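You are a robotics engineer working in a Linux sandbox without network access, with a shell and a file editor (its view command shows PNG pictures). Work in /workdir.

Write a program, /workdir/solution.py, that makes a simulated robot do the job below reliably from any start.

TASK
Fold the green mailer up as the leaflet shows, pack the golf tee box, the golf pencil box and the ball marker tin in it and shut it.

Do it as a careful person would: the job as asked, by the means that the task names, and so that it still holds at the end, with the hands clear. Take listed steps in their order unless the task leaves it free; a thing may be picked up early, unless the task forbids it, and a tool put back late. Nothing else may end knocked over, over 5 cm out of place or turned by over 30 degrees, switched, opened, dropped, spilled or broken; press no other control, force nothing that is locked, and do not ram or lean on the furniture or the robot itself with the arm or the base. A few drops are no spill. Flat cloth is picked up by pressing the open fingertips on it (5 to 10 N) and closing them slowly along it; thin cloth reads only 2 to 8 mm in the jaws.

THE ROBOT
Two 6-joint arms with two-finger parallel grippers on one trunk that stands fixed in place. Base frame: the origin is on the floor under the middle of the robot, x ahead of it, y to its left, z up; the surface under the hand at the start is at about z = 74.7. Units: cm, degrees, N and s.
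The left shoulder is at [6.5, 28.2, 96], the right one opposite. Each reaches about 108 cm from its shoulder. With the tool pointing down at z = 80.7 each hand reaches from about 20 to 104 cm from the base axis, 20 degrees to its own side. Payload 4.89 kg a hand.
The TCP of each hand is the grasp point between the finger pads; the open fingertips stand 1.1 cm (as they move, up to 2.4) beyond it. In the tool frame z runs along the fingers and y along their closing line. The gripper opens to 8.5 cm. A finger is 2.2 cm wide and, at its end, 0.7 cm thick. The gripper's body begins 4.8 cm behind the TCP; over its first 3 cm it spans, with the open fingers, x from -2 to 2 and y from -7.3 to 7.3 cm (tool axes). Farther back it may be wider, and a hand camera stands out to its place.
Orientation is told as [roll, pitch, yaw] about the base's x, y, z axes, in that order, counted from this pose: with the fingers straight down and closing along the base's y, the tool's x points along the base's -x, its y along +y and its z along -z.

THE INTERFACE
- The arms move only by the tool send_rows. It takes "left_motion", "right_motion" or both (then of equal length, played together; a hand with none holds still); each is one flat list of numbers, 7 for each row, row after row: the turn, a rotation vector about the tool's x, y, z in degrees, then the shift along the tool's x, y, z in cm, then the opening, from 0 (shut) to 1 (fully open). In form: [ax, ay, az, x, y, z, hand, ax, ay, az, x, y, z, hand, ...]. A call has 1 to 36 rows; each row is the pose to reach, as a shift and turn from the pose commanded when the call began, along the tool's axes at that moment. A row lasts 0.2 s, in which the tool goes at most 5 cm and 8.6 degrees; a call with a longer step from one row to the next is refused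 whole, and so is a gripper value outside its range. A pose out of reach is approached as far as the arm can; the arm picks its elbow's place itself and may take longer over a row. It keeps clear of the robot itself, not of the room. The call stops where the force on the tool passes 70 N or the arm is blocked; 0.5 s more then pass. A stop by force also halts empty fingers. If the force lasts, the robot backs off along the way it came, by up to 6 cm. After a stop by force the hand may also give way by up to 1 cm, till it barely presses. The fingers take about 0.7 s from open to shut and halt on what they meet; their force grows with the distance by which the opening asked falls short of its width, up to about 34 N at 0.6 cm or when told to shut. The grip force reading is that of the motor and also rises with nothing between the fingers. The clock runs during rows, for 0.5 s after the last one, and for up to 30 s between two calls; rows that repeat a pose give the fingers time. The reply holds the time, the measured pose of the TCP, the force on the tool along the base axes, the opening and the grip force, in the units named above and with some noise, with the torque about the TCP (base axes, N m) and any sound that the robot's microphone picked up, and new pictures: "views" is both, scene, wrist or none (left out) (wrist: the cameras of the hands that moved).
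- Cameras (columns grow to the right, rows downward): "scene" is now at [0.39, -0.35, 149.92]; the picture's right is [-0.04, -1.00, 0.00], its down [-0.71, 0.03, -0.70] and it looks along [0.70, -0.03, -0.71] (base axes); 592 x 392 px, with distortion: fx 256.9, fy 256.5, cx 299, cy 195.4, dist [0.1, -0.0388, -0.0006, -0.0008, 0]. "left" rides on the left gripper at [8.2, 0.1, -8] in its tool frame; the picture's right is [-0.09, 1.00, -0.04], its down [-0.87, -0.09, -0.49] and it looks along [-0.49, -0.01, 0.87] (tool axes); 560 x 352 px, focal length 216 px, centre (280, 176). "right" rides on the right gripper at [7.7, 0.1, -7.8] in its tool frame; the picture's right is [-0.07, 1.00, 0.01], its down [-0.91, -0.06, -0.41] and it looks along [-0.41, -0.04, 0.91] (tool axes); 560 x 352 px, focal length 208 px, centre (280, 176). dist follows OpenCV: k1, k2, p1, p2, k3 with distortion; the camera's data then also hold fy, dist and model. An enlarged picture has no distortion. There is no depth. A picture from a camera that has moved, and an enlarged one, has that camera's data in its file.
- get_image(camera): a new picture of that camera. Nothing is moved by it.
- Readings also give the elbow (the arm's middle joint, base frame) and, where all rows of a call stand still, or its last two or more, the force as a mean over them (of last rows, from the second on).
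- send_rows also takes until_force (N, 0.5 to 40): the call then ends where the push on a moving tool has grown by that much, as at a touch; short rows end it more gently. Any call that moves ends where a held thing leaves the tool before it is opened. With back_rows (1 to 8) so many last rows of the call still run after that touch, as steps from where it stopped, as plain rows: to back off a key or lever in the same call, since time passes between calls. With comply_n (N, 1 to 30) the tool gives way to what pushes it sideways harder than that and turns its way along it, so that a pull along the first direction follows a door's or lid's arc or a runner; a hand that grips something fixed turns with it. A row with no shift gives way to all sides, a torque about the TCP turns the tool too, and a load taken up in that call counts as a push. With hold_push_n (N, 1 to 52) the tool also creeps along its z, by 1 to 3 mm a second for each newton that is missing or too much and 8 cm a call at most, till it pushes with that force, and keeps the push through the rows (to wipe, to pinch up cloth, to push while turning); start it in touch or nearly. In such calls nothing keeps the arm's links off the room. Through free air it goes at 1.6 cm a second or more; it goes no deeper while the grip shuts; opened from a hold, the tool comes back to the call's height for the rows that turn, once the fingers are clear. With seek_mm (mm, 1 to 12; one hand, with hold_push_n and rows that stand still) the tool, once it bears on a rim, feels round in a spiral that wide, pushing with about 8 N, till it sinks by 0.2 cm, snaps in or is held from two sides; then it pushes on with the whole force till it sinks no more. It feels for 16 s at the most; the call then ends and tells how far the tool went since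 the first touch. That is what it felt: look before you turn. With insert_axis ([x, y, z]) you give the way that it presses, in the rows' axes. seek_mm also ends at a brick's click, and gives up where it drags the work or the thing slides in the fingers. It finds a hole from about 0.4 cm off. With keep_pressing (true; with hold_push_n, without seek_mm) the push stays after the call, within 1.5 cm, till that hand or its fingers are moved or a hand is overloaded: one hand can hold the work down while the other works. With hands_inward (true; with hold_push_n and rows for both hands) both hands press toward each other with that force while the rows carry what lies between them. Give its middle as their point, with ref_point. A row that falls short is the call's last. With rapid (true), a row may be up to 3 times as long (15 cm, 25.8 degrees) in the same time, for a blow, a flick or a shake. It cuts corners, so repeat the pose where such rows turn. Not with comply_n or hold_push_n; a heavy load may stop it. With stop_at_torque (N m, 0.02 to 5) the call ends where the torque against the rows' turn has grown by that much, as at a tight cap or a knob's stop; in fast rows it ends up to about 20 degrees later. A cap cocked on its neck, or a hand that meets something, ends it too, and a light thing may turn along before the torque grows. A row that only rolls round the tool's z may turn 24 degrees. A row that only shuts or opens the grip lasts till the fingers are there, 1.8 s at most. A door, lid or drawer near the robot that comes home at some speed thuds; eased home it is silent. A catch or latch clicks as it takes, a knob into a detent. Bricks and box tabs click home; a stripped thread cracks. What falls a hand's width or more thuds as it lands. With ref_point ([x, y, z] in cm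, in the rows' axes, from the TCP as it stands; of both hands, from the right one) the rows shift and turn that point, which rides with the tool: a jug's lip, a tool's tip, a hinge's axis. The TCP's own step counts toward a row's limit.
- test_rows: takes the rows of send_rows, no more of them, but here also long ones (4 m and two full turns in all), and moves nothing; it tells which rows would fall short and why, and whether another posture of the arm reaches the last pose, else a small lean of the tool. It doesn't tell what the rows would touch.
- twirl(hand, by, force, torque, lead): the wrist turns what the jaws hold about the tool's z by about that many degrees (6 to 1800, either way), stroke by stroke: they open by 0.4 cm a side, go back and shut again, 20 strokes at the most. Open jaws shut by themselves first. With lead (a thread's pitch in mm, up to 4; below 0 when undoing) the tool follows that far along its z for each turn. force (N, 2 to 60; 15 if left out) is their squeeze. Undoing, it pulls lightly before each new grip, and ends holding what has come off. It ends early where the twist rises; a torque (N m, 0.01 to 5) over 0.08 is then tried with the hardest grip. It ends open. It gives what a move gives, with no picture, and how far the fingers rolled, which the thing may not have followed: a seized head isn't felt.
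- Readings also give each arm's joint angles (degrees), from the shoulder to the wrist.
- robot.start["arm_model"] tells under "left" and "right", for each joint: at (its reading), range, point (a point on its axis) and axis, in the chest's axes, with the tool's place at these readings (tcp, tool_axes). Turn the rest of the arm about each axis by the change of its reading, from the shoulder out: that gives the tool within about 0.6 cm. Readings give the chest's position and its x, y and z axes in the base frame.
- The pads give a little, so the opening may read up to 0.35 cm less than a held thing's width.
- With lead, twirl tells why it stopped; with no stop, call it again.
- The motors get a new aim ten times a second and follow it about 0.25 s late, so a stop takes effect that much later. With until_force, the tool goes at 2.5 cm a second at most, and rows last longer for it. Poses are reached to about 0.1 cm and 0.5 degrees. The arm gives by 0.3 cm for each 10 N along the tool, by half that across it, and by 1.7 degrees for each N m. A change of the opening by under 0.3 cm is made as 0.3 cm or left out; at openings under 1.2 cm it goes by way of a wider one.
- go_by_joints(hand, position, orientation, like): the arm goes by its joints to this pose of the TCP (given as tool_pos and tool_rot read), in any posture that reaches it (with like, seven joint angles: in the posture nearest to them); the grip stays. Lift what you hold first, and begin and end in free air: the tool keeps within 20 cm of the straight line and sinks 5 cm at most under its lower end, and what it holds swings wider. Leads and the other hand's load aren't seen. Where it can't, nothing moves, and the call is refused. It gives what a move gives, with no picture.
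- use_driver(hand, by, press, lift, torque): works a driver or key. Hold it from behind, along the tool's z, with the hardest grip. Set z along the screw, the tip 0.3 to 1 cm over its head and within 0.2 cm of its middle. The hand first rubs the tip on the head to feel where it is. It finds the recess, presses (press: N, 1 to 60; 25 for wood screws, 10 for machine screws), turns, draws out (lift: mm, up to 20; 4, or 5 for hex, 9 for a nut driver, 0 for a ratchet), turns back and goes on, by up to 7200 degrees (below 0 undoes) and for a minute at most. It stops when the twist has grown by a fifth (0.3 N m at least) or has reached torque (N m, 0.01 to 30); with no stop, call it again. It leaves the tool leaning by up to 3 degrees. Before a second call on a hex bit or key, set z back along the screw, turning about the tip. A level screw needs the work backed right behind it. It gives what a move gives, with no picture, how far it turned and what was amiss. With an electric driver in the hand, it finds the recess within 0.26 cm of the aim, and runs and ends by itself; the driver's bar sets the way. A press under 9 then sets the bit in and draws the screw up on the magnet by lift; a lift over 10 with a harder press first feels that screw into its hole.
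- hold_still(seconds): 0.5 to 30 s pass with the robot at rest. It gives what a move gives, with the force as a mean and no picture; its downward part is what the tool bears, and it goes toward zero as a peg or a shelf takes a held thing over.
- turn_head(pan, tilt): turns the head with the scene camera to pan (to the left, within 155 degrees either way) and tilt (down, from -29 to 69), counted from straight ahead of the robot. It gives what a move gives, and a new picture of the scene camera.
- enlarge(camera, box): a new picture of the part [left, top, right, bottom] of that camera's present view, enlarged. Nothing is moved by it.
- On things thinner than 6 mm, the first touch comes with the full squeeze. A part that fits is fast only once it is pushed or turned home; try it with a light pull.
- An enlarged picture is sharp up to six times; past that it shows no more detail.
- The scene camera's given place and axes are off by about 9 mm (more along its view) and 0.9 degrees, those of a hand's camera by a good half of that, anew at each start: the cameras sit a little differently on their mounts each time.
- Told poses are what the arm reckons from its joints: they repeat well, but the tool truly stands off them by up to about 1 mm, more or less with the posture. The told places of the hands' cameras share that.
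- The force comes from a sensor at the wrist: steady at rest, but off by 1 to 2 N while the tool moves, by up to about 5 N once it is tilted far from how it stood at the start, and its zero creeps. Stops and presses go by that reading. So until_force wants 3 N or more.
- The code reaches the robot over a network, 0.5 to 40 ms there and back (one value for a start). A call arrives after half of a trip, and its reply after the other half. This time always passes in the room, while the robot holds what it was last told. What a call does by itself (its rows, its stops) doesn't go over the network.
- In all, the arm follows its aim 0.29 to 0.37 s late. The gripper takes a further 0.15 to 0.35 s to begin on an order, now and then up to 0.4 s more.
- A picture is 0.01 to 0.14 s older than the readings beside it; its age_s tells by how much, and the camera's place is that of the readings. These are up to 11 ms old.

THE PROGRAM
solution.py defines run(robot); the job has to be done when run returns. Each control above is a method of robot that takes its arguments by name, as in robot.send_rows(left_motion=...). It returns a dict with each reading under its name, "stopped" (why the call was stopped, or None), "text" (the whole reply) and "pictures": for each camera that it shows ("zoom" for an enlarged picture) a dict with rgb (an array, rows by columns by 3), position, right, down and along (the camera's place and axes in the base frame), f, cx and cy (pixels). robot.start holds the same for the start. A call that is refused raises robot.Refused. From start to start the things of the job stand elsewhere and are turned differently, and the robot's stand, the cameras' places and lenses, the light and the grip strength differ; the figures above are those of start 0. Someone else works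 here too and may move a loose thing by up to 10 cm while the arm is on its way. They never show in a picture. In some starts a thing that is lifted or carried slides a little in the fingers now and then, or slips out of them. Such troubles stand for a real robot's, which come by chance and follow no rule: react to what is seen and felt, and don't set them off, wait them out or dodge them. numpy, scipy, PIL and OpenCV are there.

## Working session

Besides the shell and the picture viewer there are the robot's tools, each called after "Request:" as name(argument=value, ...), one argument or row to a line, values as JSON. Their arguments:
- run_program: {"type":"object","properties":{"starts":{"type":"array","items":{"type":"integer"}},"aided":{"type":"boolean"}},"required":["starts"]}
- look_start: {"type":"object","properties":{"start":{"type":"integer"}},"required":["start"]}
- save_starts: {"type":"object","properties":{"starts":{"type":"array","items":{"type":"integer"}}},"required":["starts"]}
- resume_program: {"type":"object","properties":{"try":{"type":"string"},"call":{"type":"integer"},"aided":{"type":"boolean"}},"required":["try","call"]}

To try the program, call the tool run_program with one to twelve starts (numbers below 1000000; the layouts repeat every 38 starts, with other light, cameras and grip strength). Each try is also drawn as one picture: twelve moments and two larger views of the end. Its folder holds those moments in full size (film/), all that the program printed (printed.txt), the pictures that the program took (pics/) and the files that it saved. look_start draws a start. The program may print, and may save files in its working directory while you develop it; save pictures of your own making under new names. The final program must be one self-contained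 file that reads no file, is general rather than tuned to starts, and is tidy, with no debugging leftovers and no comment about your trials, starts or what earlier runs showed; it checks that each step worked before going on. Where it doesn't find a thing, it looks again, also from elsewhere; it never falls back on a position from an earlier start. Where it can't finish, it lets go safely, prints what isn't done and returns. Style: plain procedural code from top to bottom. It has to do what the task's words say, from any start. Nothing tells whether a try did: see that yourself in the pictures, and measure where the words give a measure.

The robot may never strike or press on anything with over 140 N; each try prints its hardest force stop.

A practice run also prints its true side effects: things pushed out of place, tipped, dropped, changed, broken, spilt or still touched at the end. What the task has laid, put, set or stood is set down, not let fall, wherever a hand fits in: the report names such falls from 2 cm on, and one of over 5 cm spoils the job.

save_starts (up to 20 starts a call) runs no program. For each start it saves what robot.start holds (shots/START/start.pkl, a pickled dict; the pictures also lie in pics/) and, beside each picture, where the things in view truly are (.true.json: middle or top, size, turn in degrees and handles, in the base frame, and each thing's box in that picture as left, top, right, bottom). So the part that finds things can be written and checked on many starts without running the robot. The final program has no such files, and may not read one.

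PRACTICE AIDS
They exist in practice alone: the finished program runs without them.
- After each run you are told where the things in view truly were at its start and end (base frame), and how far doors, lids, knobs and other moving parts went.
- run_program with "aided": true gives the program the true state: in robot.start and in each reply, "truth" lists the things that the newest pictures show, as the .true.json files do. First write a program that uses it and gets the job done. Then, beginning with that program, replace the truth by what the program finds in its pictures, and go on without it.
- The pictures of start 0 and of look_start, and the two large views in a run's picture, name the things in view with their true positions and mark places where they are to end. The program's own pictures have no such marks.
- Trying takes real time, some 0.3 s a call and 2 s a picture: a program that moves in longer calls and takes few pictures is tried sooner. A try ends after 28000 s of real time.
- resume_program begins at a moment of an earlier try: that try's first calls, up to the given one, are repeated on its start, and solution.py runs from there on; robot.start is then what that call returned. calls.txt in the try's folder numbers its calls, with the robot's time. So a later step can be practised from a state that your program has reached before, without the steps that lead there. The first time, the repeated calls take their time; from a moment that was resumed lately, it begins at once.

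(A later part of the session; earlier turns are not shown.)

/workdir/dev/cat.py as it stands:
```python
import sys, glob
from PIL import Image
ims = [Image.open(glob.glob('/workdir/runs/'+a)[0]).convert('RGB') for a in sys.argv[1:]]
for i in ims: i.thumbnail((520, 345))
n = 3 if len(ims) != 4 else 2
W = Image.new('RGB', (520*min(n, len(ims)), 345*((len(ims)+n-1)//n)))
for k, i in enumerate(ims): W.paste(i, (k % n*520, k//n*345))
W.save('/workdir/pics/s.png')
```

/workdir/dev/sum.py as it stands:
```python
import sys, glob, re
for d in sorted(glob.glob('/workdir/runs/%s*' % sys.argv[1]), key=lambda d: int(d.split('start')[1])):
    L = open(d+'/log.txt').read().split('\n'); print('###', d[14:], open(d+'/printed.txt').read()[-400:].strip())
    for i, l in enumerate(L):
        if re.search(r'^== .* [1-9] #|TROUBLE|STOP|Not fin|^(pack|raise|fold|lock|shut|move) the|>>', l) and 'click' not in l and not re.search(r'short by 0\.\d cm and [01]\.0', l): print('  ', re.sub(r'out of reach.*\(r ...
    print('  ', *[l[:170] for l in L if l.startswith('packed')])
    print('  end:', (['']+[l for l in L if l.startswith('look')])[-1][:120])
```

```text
truly, at the start (base frame, cm): green mailer middle [77.6, 24.3, 75.6], turned -129.0 degrees; golf tee box middle [72.1, -11.7, 76.8], turned 165.0 degrees; green mailer inside top [77.9, 24.1, 75.7], turned -129.0 degrees; golf pencil box middle [69.7, -18.7, 76.7], turned -174.0 degrees; ball marker tin middle [69.8, -25.0, 76.7], turned -151.0 degrees; green mailer right front ear middle [63.6, 21.4, 75.6], turned to -0.0 degrees (shut 90.0, open 0.0); green mailer front wall middle [70.4, 30.1, 75.6], turned to 0.0 degrees (shut 90.0, open 0.0); green mailer right outer wall middle [69.8, 14.5, 75.6], turned to -0.0 degrees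 (shut 90.0, open 0.0); green mailer right wall top middle [67.3, 11.4, 75.6], turned to 0.0 degrees (shut 90.0, open 0.0); gift tray middle [71.4, -19.1, 76.0], turned -178.0 degrees; green mailer right inner wall middle [64.9, 8.4, 75.6], turned to 0.0 degrees (shut 90.0, open 0.0); green mailer left front ear middle [77.3, 38.7, 75.6], turned to -0.0 degrees (shut 90.0, open 0.0); green mailer right back ear middle [77.9, 10.0, 75.6], turned to 0.0 degrees (shut 90.0, open 0.0); green mailer back wall middle [84.9, 18.5, 75.6], turned to -0.0 degrees (shut 90.0, open 0.0); green mailer left outer wall middle [85.4, 34.1, 75.6], turned to -0.0 degrees (shut 90.0, open 0.0); green mailer left wall top middle [87.9, 37.2, 75.6], turned to 0.0 degrees (shut 90.0, open 0.0)
truly, at the end (base frame, cm): green mailer middle [76.8, 20.0, 75.6], turned -94.0 degrees; golf tee box middle [72.1, -11.7, 76.8], turned 165.0 degrees; green mailer inside top [77.2, 20.0, 75.8], turned -94.0 degrees; golf pencil box middle [69.7, -18.7, 76.7], turned -174.0 degrees; ball marker tin middle [69.8, -25.0, 76.7], turned -151.0 degrees; green mailer right inner wall middle [75.5, -0.4, 75.8], turned to 1.2 degrees (shut 90.0, open 0.0); green mailer left inner wall middle [78.1, 40.3, 75.6], turned to -0.0 degrees (shut 90.0, open 0.0); green mailer right front ear middle [69.1, 9.4, 78.8], turned to -0.7 degrees (shut 90.0, open 0.0); green mailer left front ear middle [70.5, 31.4, 78.8], turned to -0.8 degrees (shut 90.0, open 0.0); green mailer right wall top middle [75.8, 3.5, 75.6], turned to 1.2 degrees (shut 90.0, open 0.0); green mailer left wall top middle [77.9, 36.4, 75.6], turned to 0.0 degrees (shut 90.0, open 0.0); green mailer right outer wall middle [76.0, 7.5, 75.6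], turned to -0.0 degrees (shut 90.0, open 0.0); green mailer left outer wall middle [77.6, 32.5, 75.6], turned to 0.0 degrees (shut 90.0, open 0.0); green mailer right back ear middle [85.3, 8.4, 75.6], turned to 0.8 degrees (shut 90.0, open 0.0); green mailer left back ear middle [86.7, 30.4, 75.6], turned to 0.5 degrees (shut 90.0, open 0.0); gift tray middle [71.4, -19.1, 76.0], turned -178.0 degrees
truly, parts that move: green mailer right front ear turns from 90 (shut) to 0 (open) degrees: -0 at the start, -11.5 to 0.1 on the way, -0.7 at the end; green mailer front wall turns from 90 (shut) to 0 (open) degrees: 0 at the start, 0 to 140.7 on the way, 66.6 at the end; green mailer right outer wall turns from 90 (shut) to 0 (open) degrees: -0 at the start, -0.1 to 2.3 on the way, -0 at the end; green mailer right wall top turns from 90 (shut) to 0 (open) degrees: 0 at the start, 0 to 1.5 on the way, 1.2 at the end; green mailer right inner wall turns from 90 (shut) to 0 (open) degrees: 0 at the start, 0 to 1.3 on the way, 1.2 at the end; green mailer left front ear turns from 90 (shut) to 0 (open) degrees: -0 at the start, -11.5 to 0.5 on the way, -0.8 at the end; green mailer right back ear turns from 90 (shut) to 0 (open) degrees: 0 at the start, 0 to 0.8 on the way, 0.8 at the end; green mailer back wall turns from 90 (shut) to 0 (open) degrees: -0 at the start, -0 to -0 on the way, -0 at the end

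start 123: the program ran to its end; ended at 851 s after 363 calls; force stops 0; side effects: none; picture: runs/049_start123/film.png
truly, at the start (base frame, cm): green mailer middle [38.0, 20.6, 74.5], turned -105.0 degrees; golf tee box middle [53.9, -13.8, 75.6], turned -68.0 degrees; green mailer inside top [38.4, 20.5, 74.6], turned -105.0 degrees; golf pencil box middle [44.9, -14.6, 75.5], turned -138.0 degrees; ball marker tin middle [34.6, -20.0, 75.5], turned -8.0 degrees; mailer leaflet middle [84.0, 17.8, 87.6], turned -109.0 degrees; green mailer left lid wing middle [58.5, 25.8, 74.5], turned to 0.0 degrees (shut 90.0, open 0.0); green mailer tuck flap middle [64.2, 13.4, 74.5], turned to -0.0 degrees (shut 90.0, open 0.0); green mailer lid middle [55.8, 15.7, 74.5], turned to -0.0 degrees (shut 90.0, open 0.0); green mailer left back ear middle [49.7, 28.8, 74.5], turned to 0.0 degrees (shut 90.0, open 0.0); green mailer back wall middle [47.0, 18.1, 74.5], turned to -0.0 degrees (shut 90.0, open 0.0); green mailer right lid wing middle [53.0, 5.7, 74.5], turned to 0.0 degrees (shut 90.0, open 0.0); gift tray middle [43.7, -16.1, 74.8], turned 105.0 degrees; green mailer left outer wall middle [41.3, 32.6, 74.5], turned to -0.0 degrees (shut 90.0, open 0.0); green mailer left wall top middle [42.3, 36.5, 74.5], turned to 0.0 degrees (shut 90.0, open 0.0); green mailer right back ear middle [43.9, 7.5, 74.5], turned to 0.0 degrees (shut 90.0, open 0.0)
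truly, at the end (base frame, cm): green mailer middle [53.8, 13.9, 74.5], turned -92.0 degrees; green mailer inside top [54.2, 13.9, 74.6], turned -92.0 degrees; green mailer right wall top middle [53.6, 5.4, 81.8], turned to 93.1 degrees (shut 90.0, open 0.0); green mailer left wall top middle [54.1, 22.4, 81.8], turned to 92.1 degrees (shut 90.0, open 0.0); green mailer right lid wing middle [53.8, 6.2, 78.8], turned to 89.2 degrees (shut 90.0, open 0.0); green mailer right outer wall middle [53.5, 5.1, 78.2], turned to 89.6 degrees (shut 90.0, open 0.0); green mailer left lid wing middle [54.2, 21.6, 78.8], turned to 89.2 degrees (shut 90.0, open 0.0); green mailer left outer wall middle [54.1, 22.8, 78.2], turned to 89.6 degrees (shut 90.0, open 0.0); green mailer right inner wall middle [53.6, 5.8, 78.2], turned to 86.4 degrees (shut 90.0, open 0.0); green mailer right front ear middle [50.4, 5.5, 78.0], turned to 89.5 degrees (shut 90.0, open 0.0); green mailer right back ear middle [56.6, 5.3, 77.9], turned to 89.5 degrees (shut 90.0, open 0.0); green mailer left inner wall middle [54.1, 22.0, 78.2], turned to 87.3 degrees (shut 90.0, open 0.0); green mailer left front ear middle [50.9, 22.5, 78.0], turned to 89.5 degrees (shut 90.0, open 0.0); green mailer left back ear middle [57.1, 22.3, 77.9], turned to 89.5 degrees (shut 90.0, open 0.0); green mailer lid middle [53.8, 13.9, 81.5], turned to 91.4 degrees (shut 90.0, open 0.0); gift tray middle [43.1, -16.4, 74.8], turned 105.0 degrees
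truly, parts that move: green mailer left lid wing turns from 90 (shut) to 0 (open) degrees: 0 at the start, 0 to 148.9 on the way, 89.2 at the end; green mailer tuck flap turns from 90 (shut) to 0 (open) degrees: -0 at the start, -6.6 to 124.7 on the way, 88.3 at the end; green mailer lid turns from 90 (shut) to 0 (open) degrees: -0 at the start, -5.2 to 91.4 on the way, 91.4 at the end; green mailer left back ear turns from 90 (shut) to 0 (open) degrees: 0 at the start, -41.9 to 141.8 on the way, 89.5 at the end; green mailer back wall turns from 90 (shut) to 0 (open) degrees: -0 at the start, -0.1 to 151.5 on the way, 91 at the end; green mailer right lid wing turns from 90 (shut) to 0 (open) degrees: 0 at the start, 0 to 150.2 on the way, 89.2 at the end; green mailer left outer wall turns from 90 (shut) to 0 (open) degrees: -0 at the start, -0 to 90.3 on the way, 89.6 at the end; green mailer left wall top turns from 90 (shut) to 0 (open) degrees: 0 at the start, 0 to 98.1 on the way, 92.1 at the end
```

```bash
cd /workdir && python3 dev/sum.py 045 2>&1 | cut -c1-170 | grep -v "end: look"
```

```text
(no output)
```

```bash
cd /workdir && ls -d runs/04[5-8]* 2>&1 | head; python3 dev/sum.py 049 2>&1 | cut -c1-170 | grep -v -E "end: look|packed mar"
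```

```text
ls: cannot access 'runs/04[5-8]*': No such file or directory
### 049_start48 
### 049_start82 
   pack the ball marker tin: the ball marker tin is no longer there
   TROUBLE #214 L0.00 F0,0,-0 R8.53 F1,-1,1 M0.2,-0.2,-0 t0
   == pack ball marker tin 1 #233
### 049_start83 
   >>#12 right hand  joint 3 at its end; short by 1.2 cm and 0.0 degrees)
   STOP#25 stopped in row 1 (left hand): the force on the tool passed its limit at 79 N (the readings
   raise the front wall: something is in the way of the holding hand
   TROUBLE #25 L0.00 F-0,-0,6 R0.00 F1,-1,2 M1.5,0.5,-11 t0
   == raise the front wall 1 #33
   >>#55 left hand  joint 3 at its end; short by 3.8 cm and 3.0 degrees)
   >>#57 left hand  joint 3 at its end; short by 2.0 cm and 0.0 degrees)
   >>#59 left hand  joint 3 at its end; short by 1.9 cm and 0.0 degrees)
   >>#66 left hand  joint 3 at its end; short by 1.2 cm and 0.0 degrees)
   >>#67 left hand  joint 3 at its end; short by 1.3 cm and 6.0 degrees)
   >>#69 left hand  joint 3 at its end; short by 1.1 cm and 0.0 degrees)
   >>#75 left hand  joint 3 at its end; short by 1.1 cm and 3.0 degrees)
   == raise the back wall 1 #86
   >>#90 left hand  joint 3 at its end; short by 3.8 cm and 3.0 degrees)
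   >>#92 left hand  joint 3 at its end; short by 1.9 cm and 0.0 degrees)
   >>#94 left hand  joint 3 at its end; short by 2.0 cm and 0.0 degrees)
   >>#102 left hand  joint 3 at its end; short by 1.2 cm and 0.0 degrees)
   >>#103 left hand  joint 3 at its end; short by 1.3 cm and 6.0 degrees)
   >>#105 left hand  joint 3 at its end; short by 2.2 cm and 0.0 degrees)
   >>#111 left hand  joint 3 at its end; short by 1.1 cm and 3.0 degrees)
   == raise the back wall 2 #122
   >>#126 left hand  joint 3 at its end; short by 3.8 cm and 3.0 degrees)
   >>#128 left hand  joint 3 at its end; short by 1.0 cm and 0.0 degrees)
   >>#130 left hand  joint 3 at its end; short by 1.2 cm and 0.0 degrees)
   >>#138 left hand  joint 3 at its end; short by 1.0 cm and 0.0 degrees)
   >>#139 left hand  joint 3 at its end; short by 0.6 cm and 3.0 degrees)
   >>#141 left hand  joint 3 at its end; short by 1.1 cm and 0.0 degrees)
   >>#148 left hand  joint 3 at its end; short by 1.0 cm and 3.0 degrees)
   == raise the back wall 3 #159
   >>#163 left hand  joint 3 at its end; short by 3.8 cm and 3.0 degrees)
   >>#165 left hand  joint 3 at its end; short by 1.0 cm and 0.0 degrees)
   >>#167 left hand  joint 3 at its end; short by 2.2 cm and 0.0 degrees)
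   >>#174 left hand  joint 3 at its end; short by 1.1 cm and 0.0 degrees)
   >>#175 left hand  joint 3 at its end; short by 1.2 cm and 6.0 degrees)
   >>#177 left hand  joint 3 at its end; short by 1.1 cm and 0.0 degrees)
   >>#184 left hand  joint 3 at its end; short by 1.0 cm and 3.0 degrees)
   Not finished: could not raise the back wall
  
### 049_start123 
### 049_start131 
### 049_start161 
### 049_start195 
   == raise the front wall 1 #52
   >>#58 right hand  the arm would meet the other arm; short by 0.6 cm and 2.0 degrees)
   >>#59 right hand  the arm would meet the other arm; short by 1.2 cm and 1.0 degrees)
   == raise the front wall 2 #67
   >>#74 right hand  the arm would meet the other arm; short by 0.7 cm and 3.0 degrees)
   == raise the front wall 3 #83
   >>#90 right hand  the arm would meet the other arm; short by 0.6 cm and 2.0 degrees)
   >>#137 left hand  the arm would meet the robot's body; short by 0.7 cm and 2.0 degrees)
   >>#138 left hand  the arm would meet the robot's body; short by 3.3 cm and 1.0 degrees)
   >>#139 left hand  the arm would meet the robot's body; short by 3.2 cm and 1.0 degrees)
   move the mailer: the front wall is not between the fingers
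   TROUBLE #139 L3.25 F-0,-2,0 R0.00 F-0,1,0 M-0.0,-0.0,-0 t0 LBE=-23 FW=60
   == move the mailer 1 #147
   >>#148 left hand  the arm would meet the robot's body; short by 0.7 cm and 2.0 degrees)
   >>#149 left hand  the arm would meet the robot's body; short by 3.3 cm and 1.0 degrees)
   >>#150 left hand  the arm would meet the robot's body; short by 3.2 cm and 1.0 degrees)
   move the mailer: the front wall is not between the fingers
   TROUBLE #150 L3.19 F-1,-2,0 R0.00 F0,2,0 M0.0,-0.0,-0 t0 LBE=-23 FW=60
   == move the mailer 2 #158
   >>#159 left hand  the arm would meet the robot's body; short by 0.8 cm and 2.0 degrees)
   >>#160 left hand  the arm would meet the robot's body; short by 3.2 cm and 1.0 degrees)
   >>#161 left hand  the arm would meet the robot's body; short by 3.2 cm and 1.0 degrees)
   move the mailer: the front wall is not between the fingers
   TROUBLE #161 L3.19 F-0,-1,-0 R0.00 F-0,1,0 M0.0,-0.0,-0 t0 LBE=-23 FW=60
   >>#189 left hand  the arm would meet the robot's body; short by 1.5 cm and 0.0 degrees)
   >>#190 left hand  the arm would meet the robot's body; short by 2.2 cm and 0.0 degrees)
   fold the right ears: the front wall is not between the fingers
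   TROUBLE #190 L3.28 F-0,-1,0 R0.00 F-0,1,0 M0.0,-0.1,-0 t0 BW=84 FW=65
   == fold the right ears 1 #198
   >>#200 left hand  the arm would meet the robot's body; short by 1.5 cm and 0.0 degrees)
   >>#201 left hand  the arm would meet the robot's body; short by 2.2 cm and 0.0 degrees)
   fold the right ears: the front wall is not between the fingers
   TROUBLE #201 L3.28 F-0,-1,0 R0.00 F-0,1,0 M0.0,-0.1,-0 t0 BW=84 FW=65
   == fold the right ears 2 #209
   >>#211 left hand  the arm would meet the robot's body; short by 1.5 cm and 0.0 degrees)
   >>#212 left hand  the arm would meet the robot's body; short by 2.2 cm and 0.0 degrees)
   fold the right ears: the front wall is not between the fingers
   TROUBLE #212 L3.28 F-1,-1,-0 R0.00 F-0,1,0 M0.0,-0.1,-0 t0 BW=84 FW=65
   == fold the right ears 3 #220
   >>#222 left hand  the arm would meet the robot's body; short by 1.6 cm and 0.0 degrees)
   >>#223 left hand  the arm would meet the robot's body; short by 2.2 cm and 0.0 degrees)
   fold the right ears: the front wall is not between the fingers
   TROUBLE #223 L3.19 F-1,-1,0 R0.00 F-0,2,0 M0.0,-0.1,-0 t0 BW=84 FW=65
   Not finished: could not fold the right ears
  
### 049_start197 
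   >>#25 right hand  joint 3 at its end; short by 3.7 cm and 6.0 degrees)
### 049_start198 
   == raise the back wall 1 #78
   >>#282 right hand  joint 3 at its end; short by 1.0 cm and 3.0 degrees)
### 049_start200 
   >>#43 right hand  the arm would meet the other arm; short by 0.4 cm and 6.0 degrees)
   >>#44 right hand  the arm would meet the other arm; short by 0.7 cm and 4.0 degrees)
   == raise the front wall 1 #52
   >>#58 right hand  the arm would meet the other arm; short by 1.4 cm and 5.0 degrees)
   == raise the front wall 2 #67
   >>#74 right hand  the arm would meet the other arm; short by 1.6 cm and 6.0 degrees)
   >>#75 right hand  the arm would meet the other arm; short by 1.0 cm and 1.0 degrees)
   == raise the front wall 3 #83
   >>#90 right hand  the arm would meet the other arm; short by 1.7 cm and 6.0 degrees)
   >>#196 right hand  joint 3 at its end; short by 0.1 cm and 3.0 degrees)
   lock the right side: the walls and ears are not between the fingers
   TROUBLE #199 L0.67 F-16,-2,7 R4.61 F16,5,12 M-1.6,0.8,11 t0 LBE=83 RBE=81 RIW=-15 RWT=136 ROW=26
   == lock the right side 1 #208
   >>#213 right hand  joint 3 at its end; short by 2.1 cm and 0.0 degrees)
   >>#218 right hand  joint 3 at its end; short by 0.3 cm and 5.0 degrees)
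   >>#219 right hand  joint 3 at its end; short by 0.5 cm and 4.0 degrees)
   >>#220 right hand  joint 3 at its end; short by 0.6 cm and 3.0 degrees)
   >>#221 right hand  joint 3 at its end; short by 0.6 cm and 3.0 degrees)
   lock the right side: the walls and ears are not between the fingers
   TROUBLE #221 L0.29 F6,3,-1 R2.40 F-7,-7,12 M0.4,0.2,-0 t0 LBE=82 RWT=33 ROW=82
   == lock the right side 2 #230
   >>#240 right hand  joint 3 at its end; short by 0.2 cm and 4.0 degrees)
   >>#241 right hand  joint 3 at its end; short by 0.3 cm and 2.0 degrees)
   >>#247 right hand  joint 3 at its end; short by 0.9 cm and 3.0 degrees)
   >>#249 right hand  joint 3 at its end; short by 1.0 cm and 0.0 degrees)
```

```bash
cd /workdir && for s in 83 195 200; do echo "## $s"; grep -E "^(via|hover|touch|cal|slid|dragged|== move)" runs/049_start$s/log.txt | cut -c1-170 | head -14; done; grep -E "^look" runs/049_start200/log.txt | cut -c1-60 | sed -n '4,8p'; echo; for d in runs/0{39,44,49}_start*; do n=${d:14}; echo "$((n%38)) $n $(grep -E "^(cal|look)" $d/log.txt | sed -E 's/.* at ([^ ]*) .*/\1/' | awk -F, '{x=sprintf("%.0f,%.0f,%.0f",$1,$2,$3); if ((($1-a)^2+($2-b)^2)>6) {printf "%s ", x; a=$1; b=$2}}') short:$(grep -cE 'short by ([1-9]|0\.[4-9])' $d/log.txt) fw:$(grep -c '== raise the front' $d/log.txt)"; done | sort -n; python3 dev/cat.py 049_start83/pics/002_scene.png 049_start195/pics/002_scene.png 049_start200/pics/002_scene.png 049_start161/pics/002_scene.png
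```

```text
## 83
via [[76.0, 21.0, -84.0]] #2 L0.00 F-0,-0,-1 R0.00 F-0,-1,-1 M-2.2,-0.6,-0 t0
hover #6 t8 at 78.1,24.6,-128.3 ag 0.92 err 0.50,-0.22,-0.7 z0.72
touch [0.74 0.77] z 75.42 [[-14.28, -6.88], [14.28, 6.88]] #9 L0.00 F0,-0,-0 R0.00 F0,-1,1 M0.5,-0.2,-1 t0
slid #11 L0.00 F-2,-1,-1 R0.00 F3,0,0 M0.1,-0.2,-1 t0
cal #23 t39 at 75.6,21.1,-85.2 ag 0.89 err 0.13,0.00,0.2 z-0.02
## 195
via [[43.0, 30.0, -94.0], [49.0, 27.0, -86.0]] #2 L0.00 F-0,0,0 R0.00 F-0,0,0 M0.1,1.0,0 t0
hover #6 t8 at 37.0,25.1,-101.6 ag 0.95 err 0.43,0.63,0.6 z0.31
touch [0.26 0.31] z 75.04 [[-11.7, 13.5], [11.7, 13.5]] #9 L0.00 F-0,-1,1 R0.00 F-0,-0,1 M0.4,0.6,1 t0
slid #11 L0.00 F-3,-1,0 R0.00 F3,-0,-0 M-0.0,-0.1,-0 t0
hover #16 t28 at 42.4,28.9,-93.5 ag 0.93 err 0.35,0.63,0.5 z0.33
touch [0.25 0.35] z 75.02 [[-11.7, 13.5], [11.7, 13.5]] #19 L0.00 F-0,-0,0 R0.00 F-0,0,1 M0.3,0.6,0 t0
slid #21 L0.00 F-1,-3,7 R0.00 F-1,-2,2 M-0.0,-0.3,0 t0
cal #33 t58 at 48.8,27.3,-85.5 ag 0.85 err -0.02,-0.02,-0.5 z0.08
== move the mailer 0 #136
== move the mailer 1 #147
== move the mailer 2 #158
## 200
via [[44.0, 33.0, -87.0], [48.0, 33.0, -76.0]] #2 L0.00 F0,0,0 R0.00 F-0,0,-0 M0.1,1.0,0 t0
hover #6 t10 at 41.3,24.9,-98.2 ag 0.96 err 0.51,0.09,0.2 z0.33
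touch [0.29 0.3 ] z 74.96 [[-14.28, 6.88], [14.28, -6.88]] #9 L0.00 F0,0,0 R0.00 F-0,-0,0 M0.5,0.1,0 t0
slid #11 L0.00 F-1,1,-0 R0.00 F2,-1,-0 M0.0,-0.0,0 t0
hover #16 t31 at 43.9,33.3,-87.2 ag 0.94 err 0.52,0.13,0.2 z0.30
touch [0.28 0.25] z 74.95 [[-14.28, 6.88], [14.28, -6.88]] #19 L0.00 F-0,0,0 R0.00 F-0,-0,1 M0.5,0.1,0 t0
slid #21 L0.00 F-1,0,0 R0.00 F1,-1,-1 M0.0,0.1,0 t0
cal #33 t62 at 48.1,33.0,-76.0 ag 0.90 err -0.01,0.03,0.0 z0.05
== move the mailer 0 #135
dragged #139 L0.00 F-0,1,-0 R0.29 F-1,-1,-0 M0.0,0.0,0 t0 RBE=-22 FW=62
slide 2.0 #243 L0.32 F-3,3,-3 R0.96 F6,-4,26 M0.0,0.1,-0 t0 LBE=82 RIW=108 RWT=72
slide 1.2 #244 L0.32 F-3,3,-3 R0.96 F7,-6,36 M-0.1,0.1,1 t0 LBE=82 RIW=98 RWT=82
slide 2.0 #271 L0.96 F5,-4,31 R0.29 F-3,2,3 M0.1,0.1,0 t0 LWT=74 LIW=106
slide 1.2 #272 L0.96 F7,-5,41 R0.29 F-1,2,2 M0.1,0.1,0 t0 LWT=84 LIW=97
look #99 t230 at 48.6,33.0,-72.6 ag 0.91 err 0.01,0.01,-0.4 
look #135 t345 at 48.6,33.2,-74.0 ag 0.93 err 0.03,-0.01,0.0
look #145 t369 at 60.0,35.9,-87.6 ag 0.94 err 0.04,-0.03,-0.
look #163 t426 at 61.2,36.1,-86.3 ag 0.91 err 0.01,-0.08,0.3
look #181 t484 at 62.2,36.1,-87.6 ag 0.89 err 0.05,-0.01,-0.

0 38 68,18,-88 64,20,-88 62,12,-90  short:0 fw:1
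0 76 68,21,-88 64,20,-88 62,12,-90  short:0 fw:1
1 39 48,19,-95 59,17,-88 60,12,-90  short:0 fw:1
2 40 66,22,-90 60,23,-86 61,17,-88  short:0 fw:1
3 41 68,26,-92 64,28,-86 63,22,-88  short:0 fw:1
4 42 73,25,-86 68,16,-86  short:0 fw:1
5 195 49,27,-86  short:24 fw:4
5 43 50,26,-86 64,21,-86 64,13,-88  short:0 fw:1
6 44 65,18,-88 66,21,-84 61,15,-90  short:0 fw:1
6 44 65,18,-88 67,20,-84 61,15,-90  short:0 fw:1
6 82 64,19,-90 67,20,-84 60,15,-90  short:0 fw:1
7 197 76,23,-80 71,14,-86  short:1 fw:1
7 45 76,21,-82 71,14,-86  short:0 fw:1
7 83 76,21,-85  short:29 fw:2
8 198 67,19,-88 61,17,-86 62,12,-90  short:1 fw:1
8 46 69,19,-88 61,17,-86 62,12,-90  short:0 fw:1
9 123 42,18,-84 53,22,-92 53,14,-92  short:0 fw:1
9 161 43,23,-77 53,22,-92 53,14,-92  short:0 fw:1
9 47 42,24,-76 53,22,-92 53,14,-92  short:0 fw:1
10 200 48,33,-76 60,36,-88 64,44,-88 65,41,-89 60,28,-90  short:15 fw:4
10 48  short:0 fw:0
10 48 42,21,-84 53,35,-91 60,27,-90  short:0 fw:1
11 49 67,19,-88 60,18,-88 61,15,-88  short:0 fw:1
11 49 67,19,-88 60,18,-88 61,15,-88  short:0 fw:1
12 50 70,23,-88 63,21,-86 64,16,-88  short:0 fw:1
12 50 71,22,-90 63,21,-86 64,16,-88  short:0 fw:1
13 13 48,20,-94 61,17,-88 60,12,-90  short:0 fw:1
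14 52 55,19,-92 60,17,-88 60,12,-90  short:0 fw:1
15 53 68,18,-86 63,12,-88  short:0 fw:1
16 54 67,25,-88 62,23,-88 61,16,-88  short:0 fw:1
17 131 73,21,-84 69,20,-88  short:0 fw:1
17 55 75,22,-84 70,21,-88  short:2 fw:1
18 56 53,20,-94 61,19,-88 60,12,-90  short:0 fw:1
19 57 49,20,-91 60,22,-88 60,13,-90  short:0 fw:1
```

View /workdir/pics/s.png

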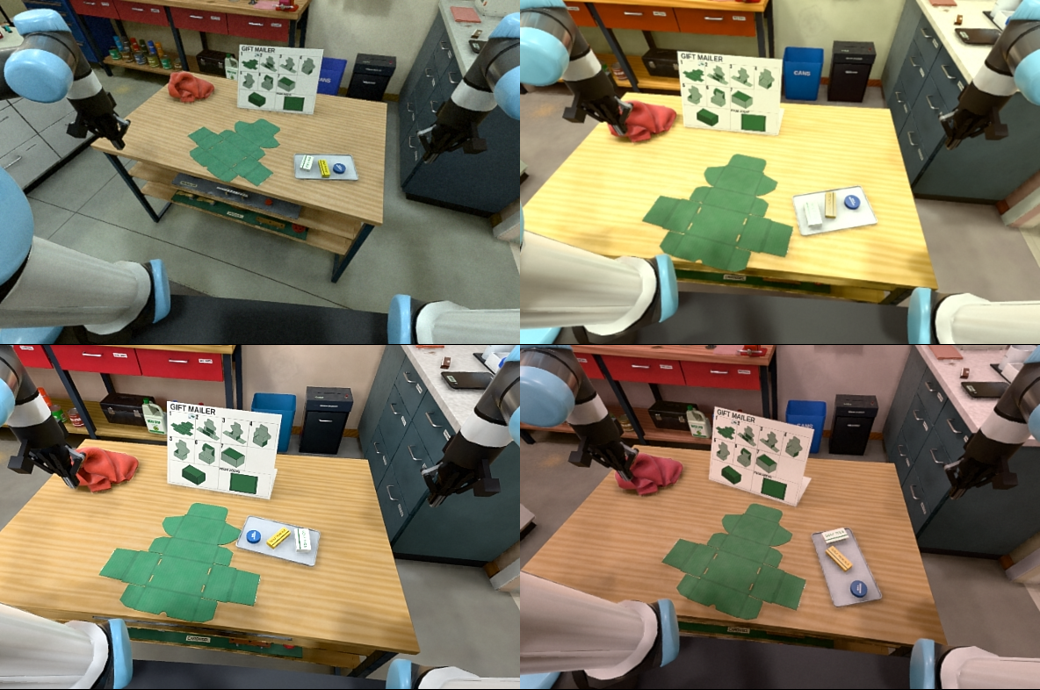

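```bash
cd /workdir && cat dev/feas3.py; head -40 dev/feas.py
```

```text
import sys
exec(open('feas.py').read().split("if __name__")[0])
ALL = REC[:]
tags = tuple(sys.argv[1].split(','))
REC[:] = [r for r in ALL if r[0].startswith(tags)]
xs = eval(sys.argv[3])
for yaw in eval(sys.argv[2]):
    print('yaw', yaw, ' x=', list(xs))
    for y in eval(sys.argv[4]):
        print('%2d' % y, ' '.join('%s%3.0f %-6s' % min(((k, *v) for k, v in check(x, y, yaw).items()), key=lambda e: e[1]) for x in xs))
import geom
for f in 'a_base', 'b_see', 'd_fold', 'f_lid': exec(open('../src/%s.py' % f).read())
REC = []; TAG = ['']
def move(paths, step=4, spin=8, **o):
    rows = in_rows(paths, 4, 15)
    for i in range(len(next(iter(rows.values())))):
        for h in rows: state[h] = rows[h][i]
        if not REC or any(np.linalg.norm(state[h][0]-state[h][1][:, 2]*24-REC[-1][1+k][0]+REC[-1][1+k][1][:, 2]*24) > 4 for k, h in enumerate(HANDS)) or i == len(rows[h])-1: REC.append((TAG[0], state['left'], state['right']))
show = snap = wait = confirm_place = lambda *a: None
opening = lambda h: .3
def force(h): F[0] += 1; return np.array([0, -5., 2])*F[0]
F = [0]; state.update(locked={})
def press_on(hand, spot, tool, push):
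    tip = spot + UP * tip_reach(tool, UP); go(hand, pose(tip - tool[:, 2] * 14, tool), pose(tip, tool)); state['pressed'] = tip, tool
model.update({k: 0 for k in [*PANELS, 'x', 'y', 'z', 'yaw']})
for h in HANDS: state[h] = lookout(h)
for f, a in ((fold_front_wall, ()), (fold_back_wall, ()), (fold_ears, ('left',)), (fold_ears, ('right',)), (fold_side, ('right',)), (fold_side, ('left',)), (fold_wing, ('right',)), (fold_wing, ('left',)), (fold_tuck, ()), (shut_lid, ())):
    TAG[0] = f.__name__[5:9]+''.join(x[0] for x in a); f(*a, 0); park()
def seg(P): return np.concatenate([np.linspace(a, b, 8) for a, b in zip(P, P[1:])])
def check(x, y, yaw):
    B = turn_z(yaw); O = np.array([x, y, 75]); w = {}
    def low(k, v, t):
        if k not in w or v < w[k][0]: w[k] = (v, t)
    for t, *ps in REC:
        L = []
        for h, p in zip(HANDS, ps):
            r = geom.ik(h, B@p[0]+O, B@p[1])
            if r is None: low('D', -1, t+h[0].upper()); continue
            low('D', 81.7-r[2], t+h[0].upper()); low('N', r[2]-24, t+h[0].upper()); low('S', min(r[0][4], 180-r[0][4])-15, t+h[0].upper())
            P = seg(r[1]+[B@p[0]+O-B@p[1][:, 2]*12]); L.append(P); low('T', P[:, 2].min()-75-7, t+h[0].upper())
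        if len(L) == 2: low('A', np.linalg.norm(L[0][:, None]-L[1], axis=2).__sub__(np.where(np.arange(64) < 16, 3.5, 0)[:, None]+np.where(np.arange(64) < 16, 3.5, 0)).min()-10, t)
    return w
if __name__ == '__main__':
    print(len(REC)); 
    for c in ((65.8, 23.6, -84), (48.4, 21.2, -79), (60, 10, -90), (72, 20, -80), (68, 25, -105)): print(c, {k: ('%.0f' % v[0], v[1]) for k, v in check(*c).items()})
    for yaw in (-115, -100, -85, -70, -55):
        print('yaw', yaw, ' x=44..80')
        for y in (34, 27, 20, 13, 6):
            print(y, ' '.join('%s%3.0f' % min(((k, v[0]) for k, v in check(x, y, yaw).items()), key=lambda e: e[1]) for x in range(44, 81, 4)))
```

```bash
cd /workdir && sed -n 7,22p runs/049_start83/log.txt | cut -c1-200; sed -n 22,27p runs/049_start83/calls.txt; grep -l test_rows dev/*.py; cat dev/geom.py | head -40; echo; sed -n '/== raise the back wall 0/,/== raise the back wall 1/p' runs/049_start198/log.txt | cut -c1-150; echo; sed -n '/== pack ball marker tin 0/,/== pack golf tee/p' runs/049_start82/log.txt | cut -c1-130 | grep -v -E "^look| 0.00 at"
```

```text
cal #23 t39 at 75.6,21.1,-85.2 ag 0.89 err 0.13,0.00,0.2 z-0.02
== raise the front wall 0 #23
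STOP#25 stopped in row 1 (left hand): the force on the tool passed its limit at 79 N (the readings
raise the front wall: something is in the way of the holding hand
TROUBLE #25 L0.00 F-0,-0,6 R0.00 F1,-1,2 M1.5,0.5,-11 t0
look #33 t52 at 76.5,19.9,-95.5 ag 0.94 err 0.12,-0.05,-0.5 z-0.02
== raise the front wall 1 #33
press [-0.06 0.05 -0.14] #37 L0.00 F2,-2,29 R0.00 F1,-1,1 M0.1,-0.0,-0 t0
confirm [ 0.02 -0.17 -0.09] #38 L0.00 F2,-2,29 R0.00 F1,-1,1 M0.1,-0.0,-0 t0
hook z 0.00 d 0.28 f 9.8 #41 L0.00 F0,-2,27 R8.55 F3,-10,3 M0.1,-0.0,-0 t0
over #43 L0.00 F0,2,26 R4.72 F1,-8,6 M0.1,0.2,1 t0 RFE=-9 FW=140 LFE=-9
look #51 t103 at 76.6,19.9,-94.7 ag 0.95 err 0.12,-0.07,-0.3 z-0.02 FW=84
== raise the back wall 0 #51
pinched #54 L0.00 F-1,-1,-1 R0.28 F1,-1,2 M0.1,0.0,-0 t0 FW=84
>>#55 left hand out of reach, approached as far as the arm can: row 9 (row 9: joint 3 at its end (1 is at the shoulder); short by 3.8 cm and 3.0 degrees)
>>#57 left hand out of reach, approached as far as the arm can: row 4 (row 4: joint 3 at its end (1 is at the shoulder); short by 2.0 cm and 0.0 degrees)
22 38.7 s enlarge
23 38.7 s enlarge
24 42.6 s send_rows
25 43.6 s send_rows
26 43.6 s enlarge
27 46.4 s send_rows
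dev/e5.py
import numpy as np, cv2
from scipy.spatial.transform import Rotation as Rot
np.set_printoptions(precision=2, suppress=True, linewidth=200)
def rv(v): return Rot.from_rotvec(np.radians(np.asarray(v, float))).as_matrix()
def rz(a): return rv([0, 0, a])
def tip_len(w): return np.sqrt(5.715**2 - (w/2 - 0.544)**2) - 3.25
def sym(h): return h + [(-u, v) for u, v in h[::-1]]
PAN = {'base': (None, None, None, sym([(8.83, -5.65), (8.83, 5.65)])),
 'front': ('base', (0, -5.65), (-1, 0), sym([(8.5, -12.92), (8.5, -5.65)])),
 'back': ('base', (0, 5.65), (1, 0), sym([(8.5, 5.65), (8.5, 12.93)])),
 'lid': ('back', (0, 12.93), (1, 0), sym([(7.7, 12.93), (7.7, 23.9)])),
 'tuck': ('lid', (0, 23.9), (1, 0), sym([(7.17, 23.9), (7.17, 28.4), (6.5, 29.9), (5.1, 30.45)]))}
for n, s in (('L', -1), ('R', 1)):
    m = lambda pts, t=1: [(s*u, t*v) for u, v in pts]
    ear = [(8.5, 6.03), (13.1, 6.03), (13.5, 6.43), (13.5, 11.15), (11.05, 12.5), (8.5, 12.68)]
    PAN[n+'fe'] = ('front', (s*8.5, 0), (0, -s), m(ear, -1)); PAN[n+'be'] = ('back', (s*8.5, 0), (0, -s), m(ear))
    PAN[n+'out'] = ('base', (s*8.83, 0), (0, -s), m([(8.83, -5.73), (16.13, -5.73), (16.13, 5.73), (8.83, 5.73)]))
    PAN[n+'top'] = (n+'out', (s*16.13, 0), (0, -s), m([(16.13, -5.3), (16.81, -5.3), (16.81, 5.3), (16.13, 5.3)]))
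    PAN[n+'in'] = (n+'top', (s*16.81, 0), (0, -s), m([(16.81, -5.3), (23.7, -4.98), (23.7, 4.98), (16.81, 5.3)]))
    PAN[n+'wing'] = ('lid', (s*7.7, 0), (0, -s), m([(7.7, 13.15), (8.65, 13.27), (9.7, 13.62), (10.8, 14.3), (11.95, 15.25), (13.3, 16.85), (13.86, 17.9), (13.86, 21.0), (7.7, 23.25)]))
def frames(A):
    F = {}
    for n, (par, h, ax, _) in PAN.items():
        if par is None: F[n] = (np.eye(3), np.zeros(3)); continue
        R = rv(np.r_[ax, 0]*A.get(n, 0)); h = np.r_[h, .15]; Rp, tp = F[par]
        F[n] = (Rp @ R, Rp @ (h - R @ h) + tp)
    return F
SAMP = {}
for n, (_, _, _, poly) in PAN.items():
    q = np.array(poly, 'f4'); pts = [(u, v) for u in np.arange(q[:, 0].min(), q[:, 0].max(), .35) for v in np.arange(q[:, 1].min(), q[:, 1].max(), .35) if cv2.pointPolygonTest(q, (float(u), float(v)), False) >= 0]
    for a, b in zip(q, np.roll(q, -1, 0)): pts += list(np.linspace(a, b, int(np.linalg.norm(a-b)/.2)+2))
    SAMP[n] = np.c_[np.array(pts), np.full(len(pts), .15)]
def prims(w):
    """name, kind, data in the tool frame"""
    t = tip_len(w); out = []
    for s in (-1, 1):
        fp = np.array([w/2+.73, t-4.45]); d = fp-[1.27, -7.69]; a = np.arctan2(d[1], d[0]) - np.arctan2(4.35, 3.706)
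        el = np.array([3.06, -8.33]) + np.array([[np.cos(a), -np.sin(a)], [np.sin(a), np.cos(a)]]) @ [3.4, -.9]; cj = fp+[1.79, -.64]
        Y = lambda p: np.array([s*p[0], p[1]])
        out += [('pad', 'box', (np.array([0, s*(w/2+.35), t-1.9]), np.array([1.1, .35, 1.9]))),

== raise the back wall 0 #42
pinched #45 L0.00 F1,-0,-0 R0.26 F-0,-0,-0 M-0.1,0.0,0 t0 FW=84
under #51 L2.05 F1,-0,0 R0.00 F-0,0,1 M-0.0,3.1,3 t1 FW=39
press [-0.03 -0.01 -0.04] #57 L2.05 F2,0,-0 R0.00 F1,-3,19 M0.6,0.9,-1 t0 FW=60
72 #59 L8.51 F2,0,0 R0.00 F1,-2,18 M0.6,0.9,-1 t0 FW=60
press [-0.02 -0.05 0.03] #66 L8.51 F1,0,0 R0.00 F0,-4,24 M0.6,1.0,0 t0 FW=60
130 #68 L0.00 F0,1,-0 R0.00 F-0,-4,25 M0.6,1.0,0 t0 FW=60
154 #69 L0.00 F1,0,0 R0.00 F0,-4,24 M0.6,1.0,0 t0 FW=60
look #78 t213 at 68.2,18.4,-87.4 ag 0.90 err 0.01,0.01,0.4 z0.11 FW=60/60 RBE=-4/0
== raise the back wall 1 #78

== pack ball marker tin 0 #204
scene #205 0.65 at [26.34 -5.84] 90 LW 5.3,5.3 err [10.92 3.57 -0.06] 0 true [4.7, 4.7] age 0
scene #206 0.80 at [48.05 30.8 ] 90 LW 4.5,4.5 err [-10.8 -33.07 -0.06] 0 true [4.7, 4.7] age 0
right #209 0.26 at [61.13 47.36] 90 LW 4.5,4.5 err [-23.87 -49.64 -0.06] 0 true [4.7, 4.7] age 0
scene #210 0.62 at [33.39 46.44] 90 LW 4.5,4.5 err [ 3.87 -48.72 -0.06] 0 true [4.7, 4.7] age 0
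scene #214 0.62 at [33.39 46.44] 90 LW 4.5,4.5 err [ 3.87 -48.72 -0.06] 0 true [4.7, 4.7] age 0
pack the ball marker tin: the ball marker tin is no longer there
TROUBLE #214 L0.00 F0,0,-0 R8.53 F1,-1,1 M0.2,-0.2,-0 t0
== pack ball marker tin 1 #233
scene #234 0.68 at [39.07 42.52] 90 LW 4.5,4.5 err [ -1.81 -44.81 -0.06] 0 true [4.7, 4.7] age 0
scene #235 0.66 at [26.32 -5.88] 90 LW 5.3,5.3 err [10.93 3.6 -0.06] 0 true [4.7, 4.7] age 0
scene #236 0.68 at [ -8.97 -20.69] 90 LW 4.5,4.5 err [46.22 18.4 -0.06] 0 true [4.7, 4.7] age 0
scene #237 0.66 at [26.32 -5.82] 90 LW 5.2,5.2 err [10.93 3.54 -0.06] 0 true [4.7, 4.7] age 0
scene #238 0.72 at [39.76 43.39] 90 LW 5.5,5.5 err [ -2.5 -45.68 -0.06] 0 true [4.7, 4.7] age 0
scene #239 0.60 at [39.02 3.18] 90 LW 4.5,4.5 err [-1.76 -5.46 -0.06] 0 true [4.7, 4.7] age 0
right #245 0.99 at [37.12 -2.32] 90 LW 4.7,4.7 err [ 0.14 0.03 -0.06] 0 true [4.7, 4.7] age 0
right #248 0.99 at [37.07 -2.35] 90 LW 4.7,4.7 err [ 0.19 0.07 -0.06] 0 true [4.7, 4.7] age 0
right #251 0.98 at [37.06 -2.45] 90 LW 4.7,4.7 err [ 0.2 0.16 -0.06] 0 true [4.7, 4.7] age 0
gripped 1.25 31.4N c3.80 h255 s0.0 #254 L0.00 F0,0,0 R4.63 F1,-2,1 M0.2,-0.2,-0 t0
down 0.85/0.75 u 1.50 v 1.70 #258 L0.00 F-0,0,0 R4.63 F1,-1,3 M0.2,-0.2,-0 t0
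pushed #261 L0.00 F-0,1,0 R3.40 F3,-2,2 M0.3,-0.2,-0 t0
right #266 0.98 at [5.06 2.73] 90 LW 4.8,4.8 err [ 0.21 0.06 -0.06] 0 true [4.7, 4.7] age 0
== pack golf tee box 0 #271
```

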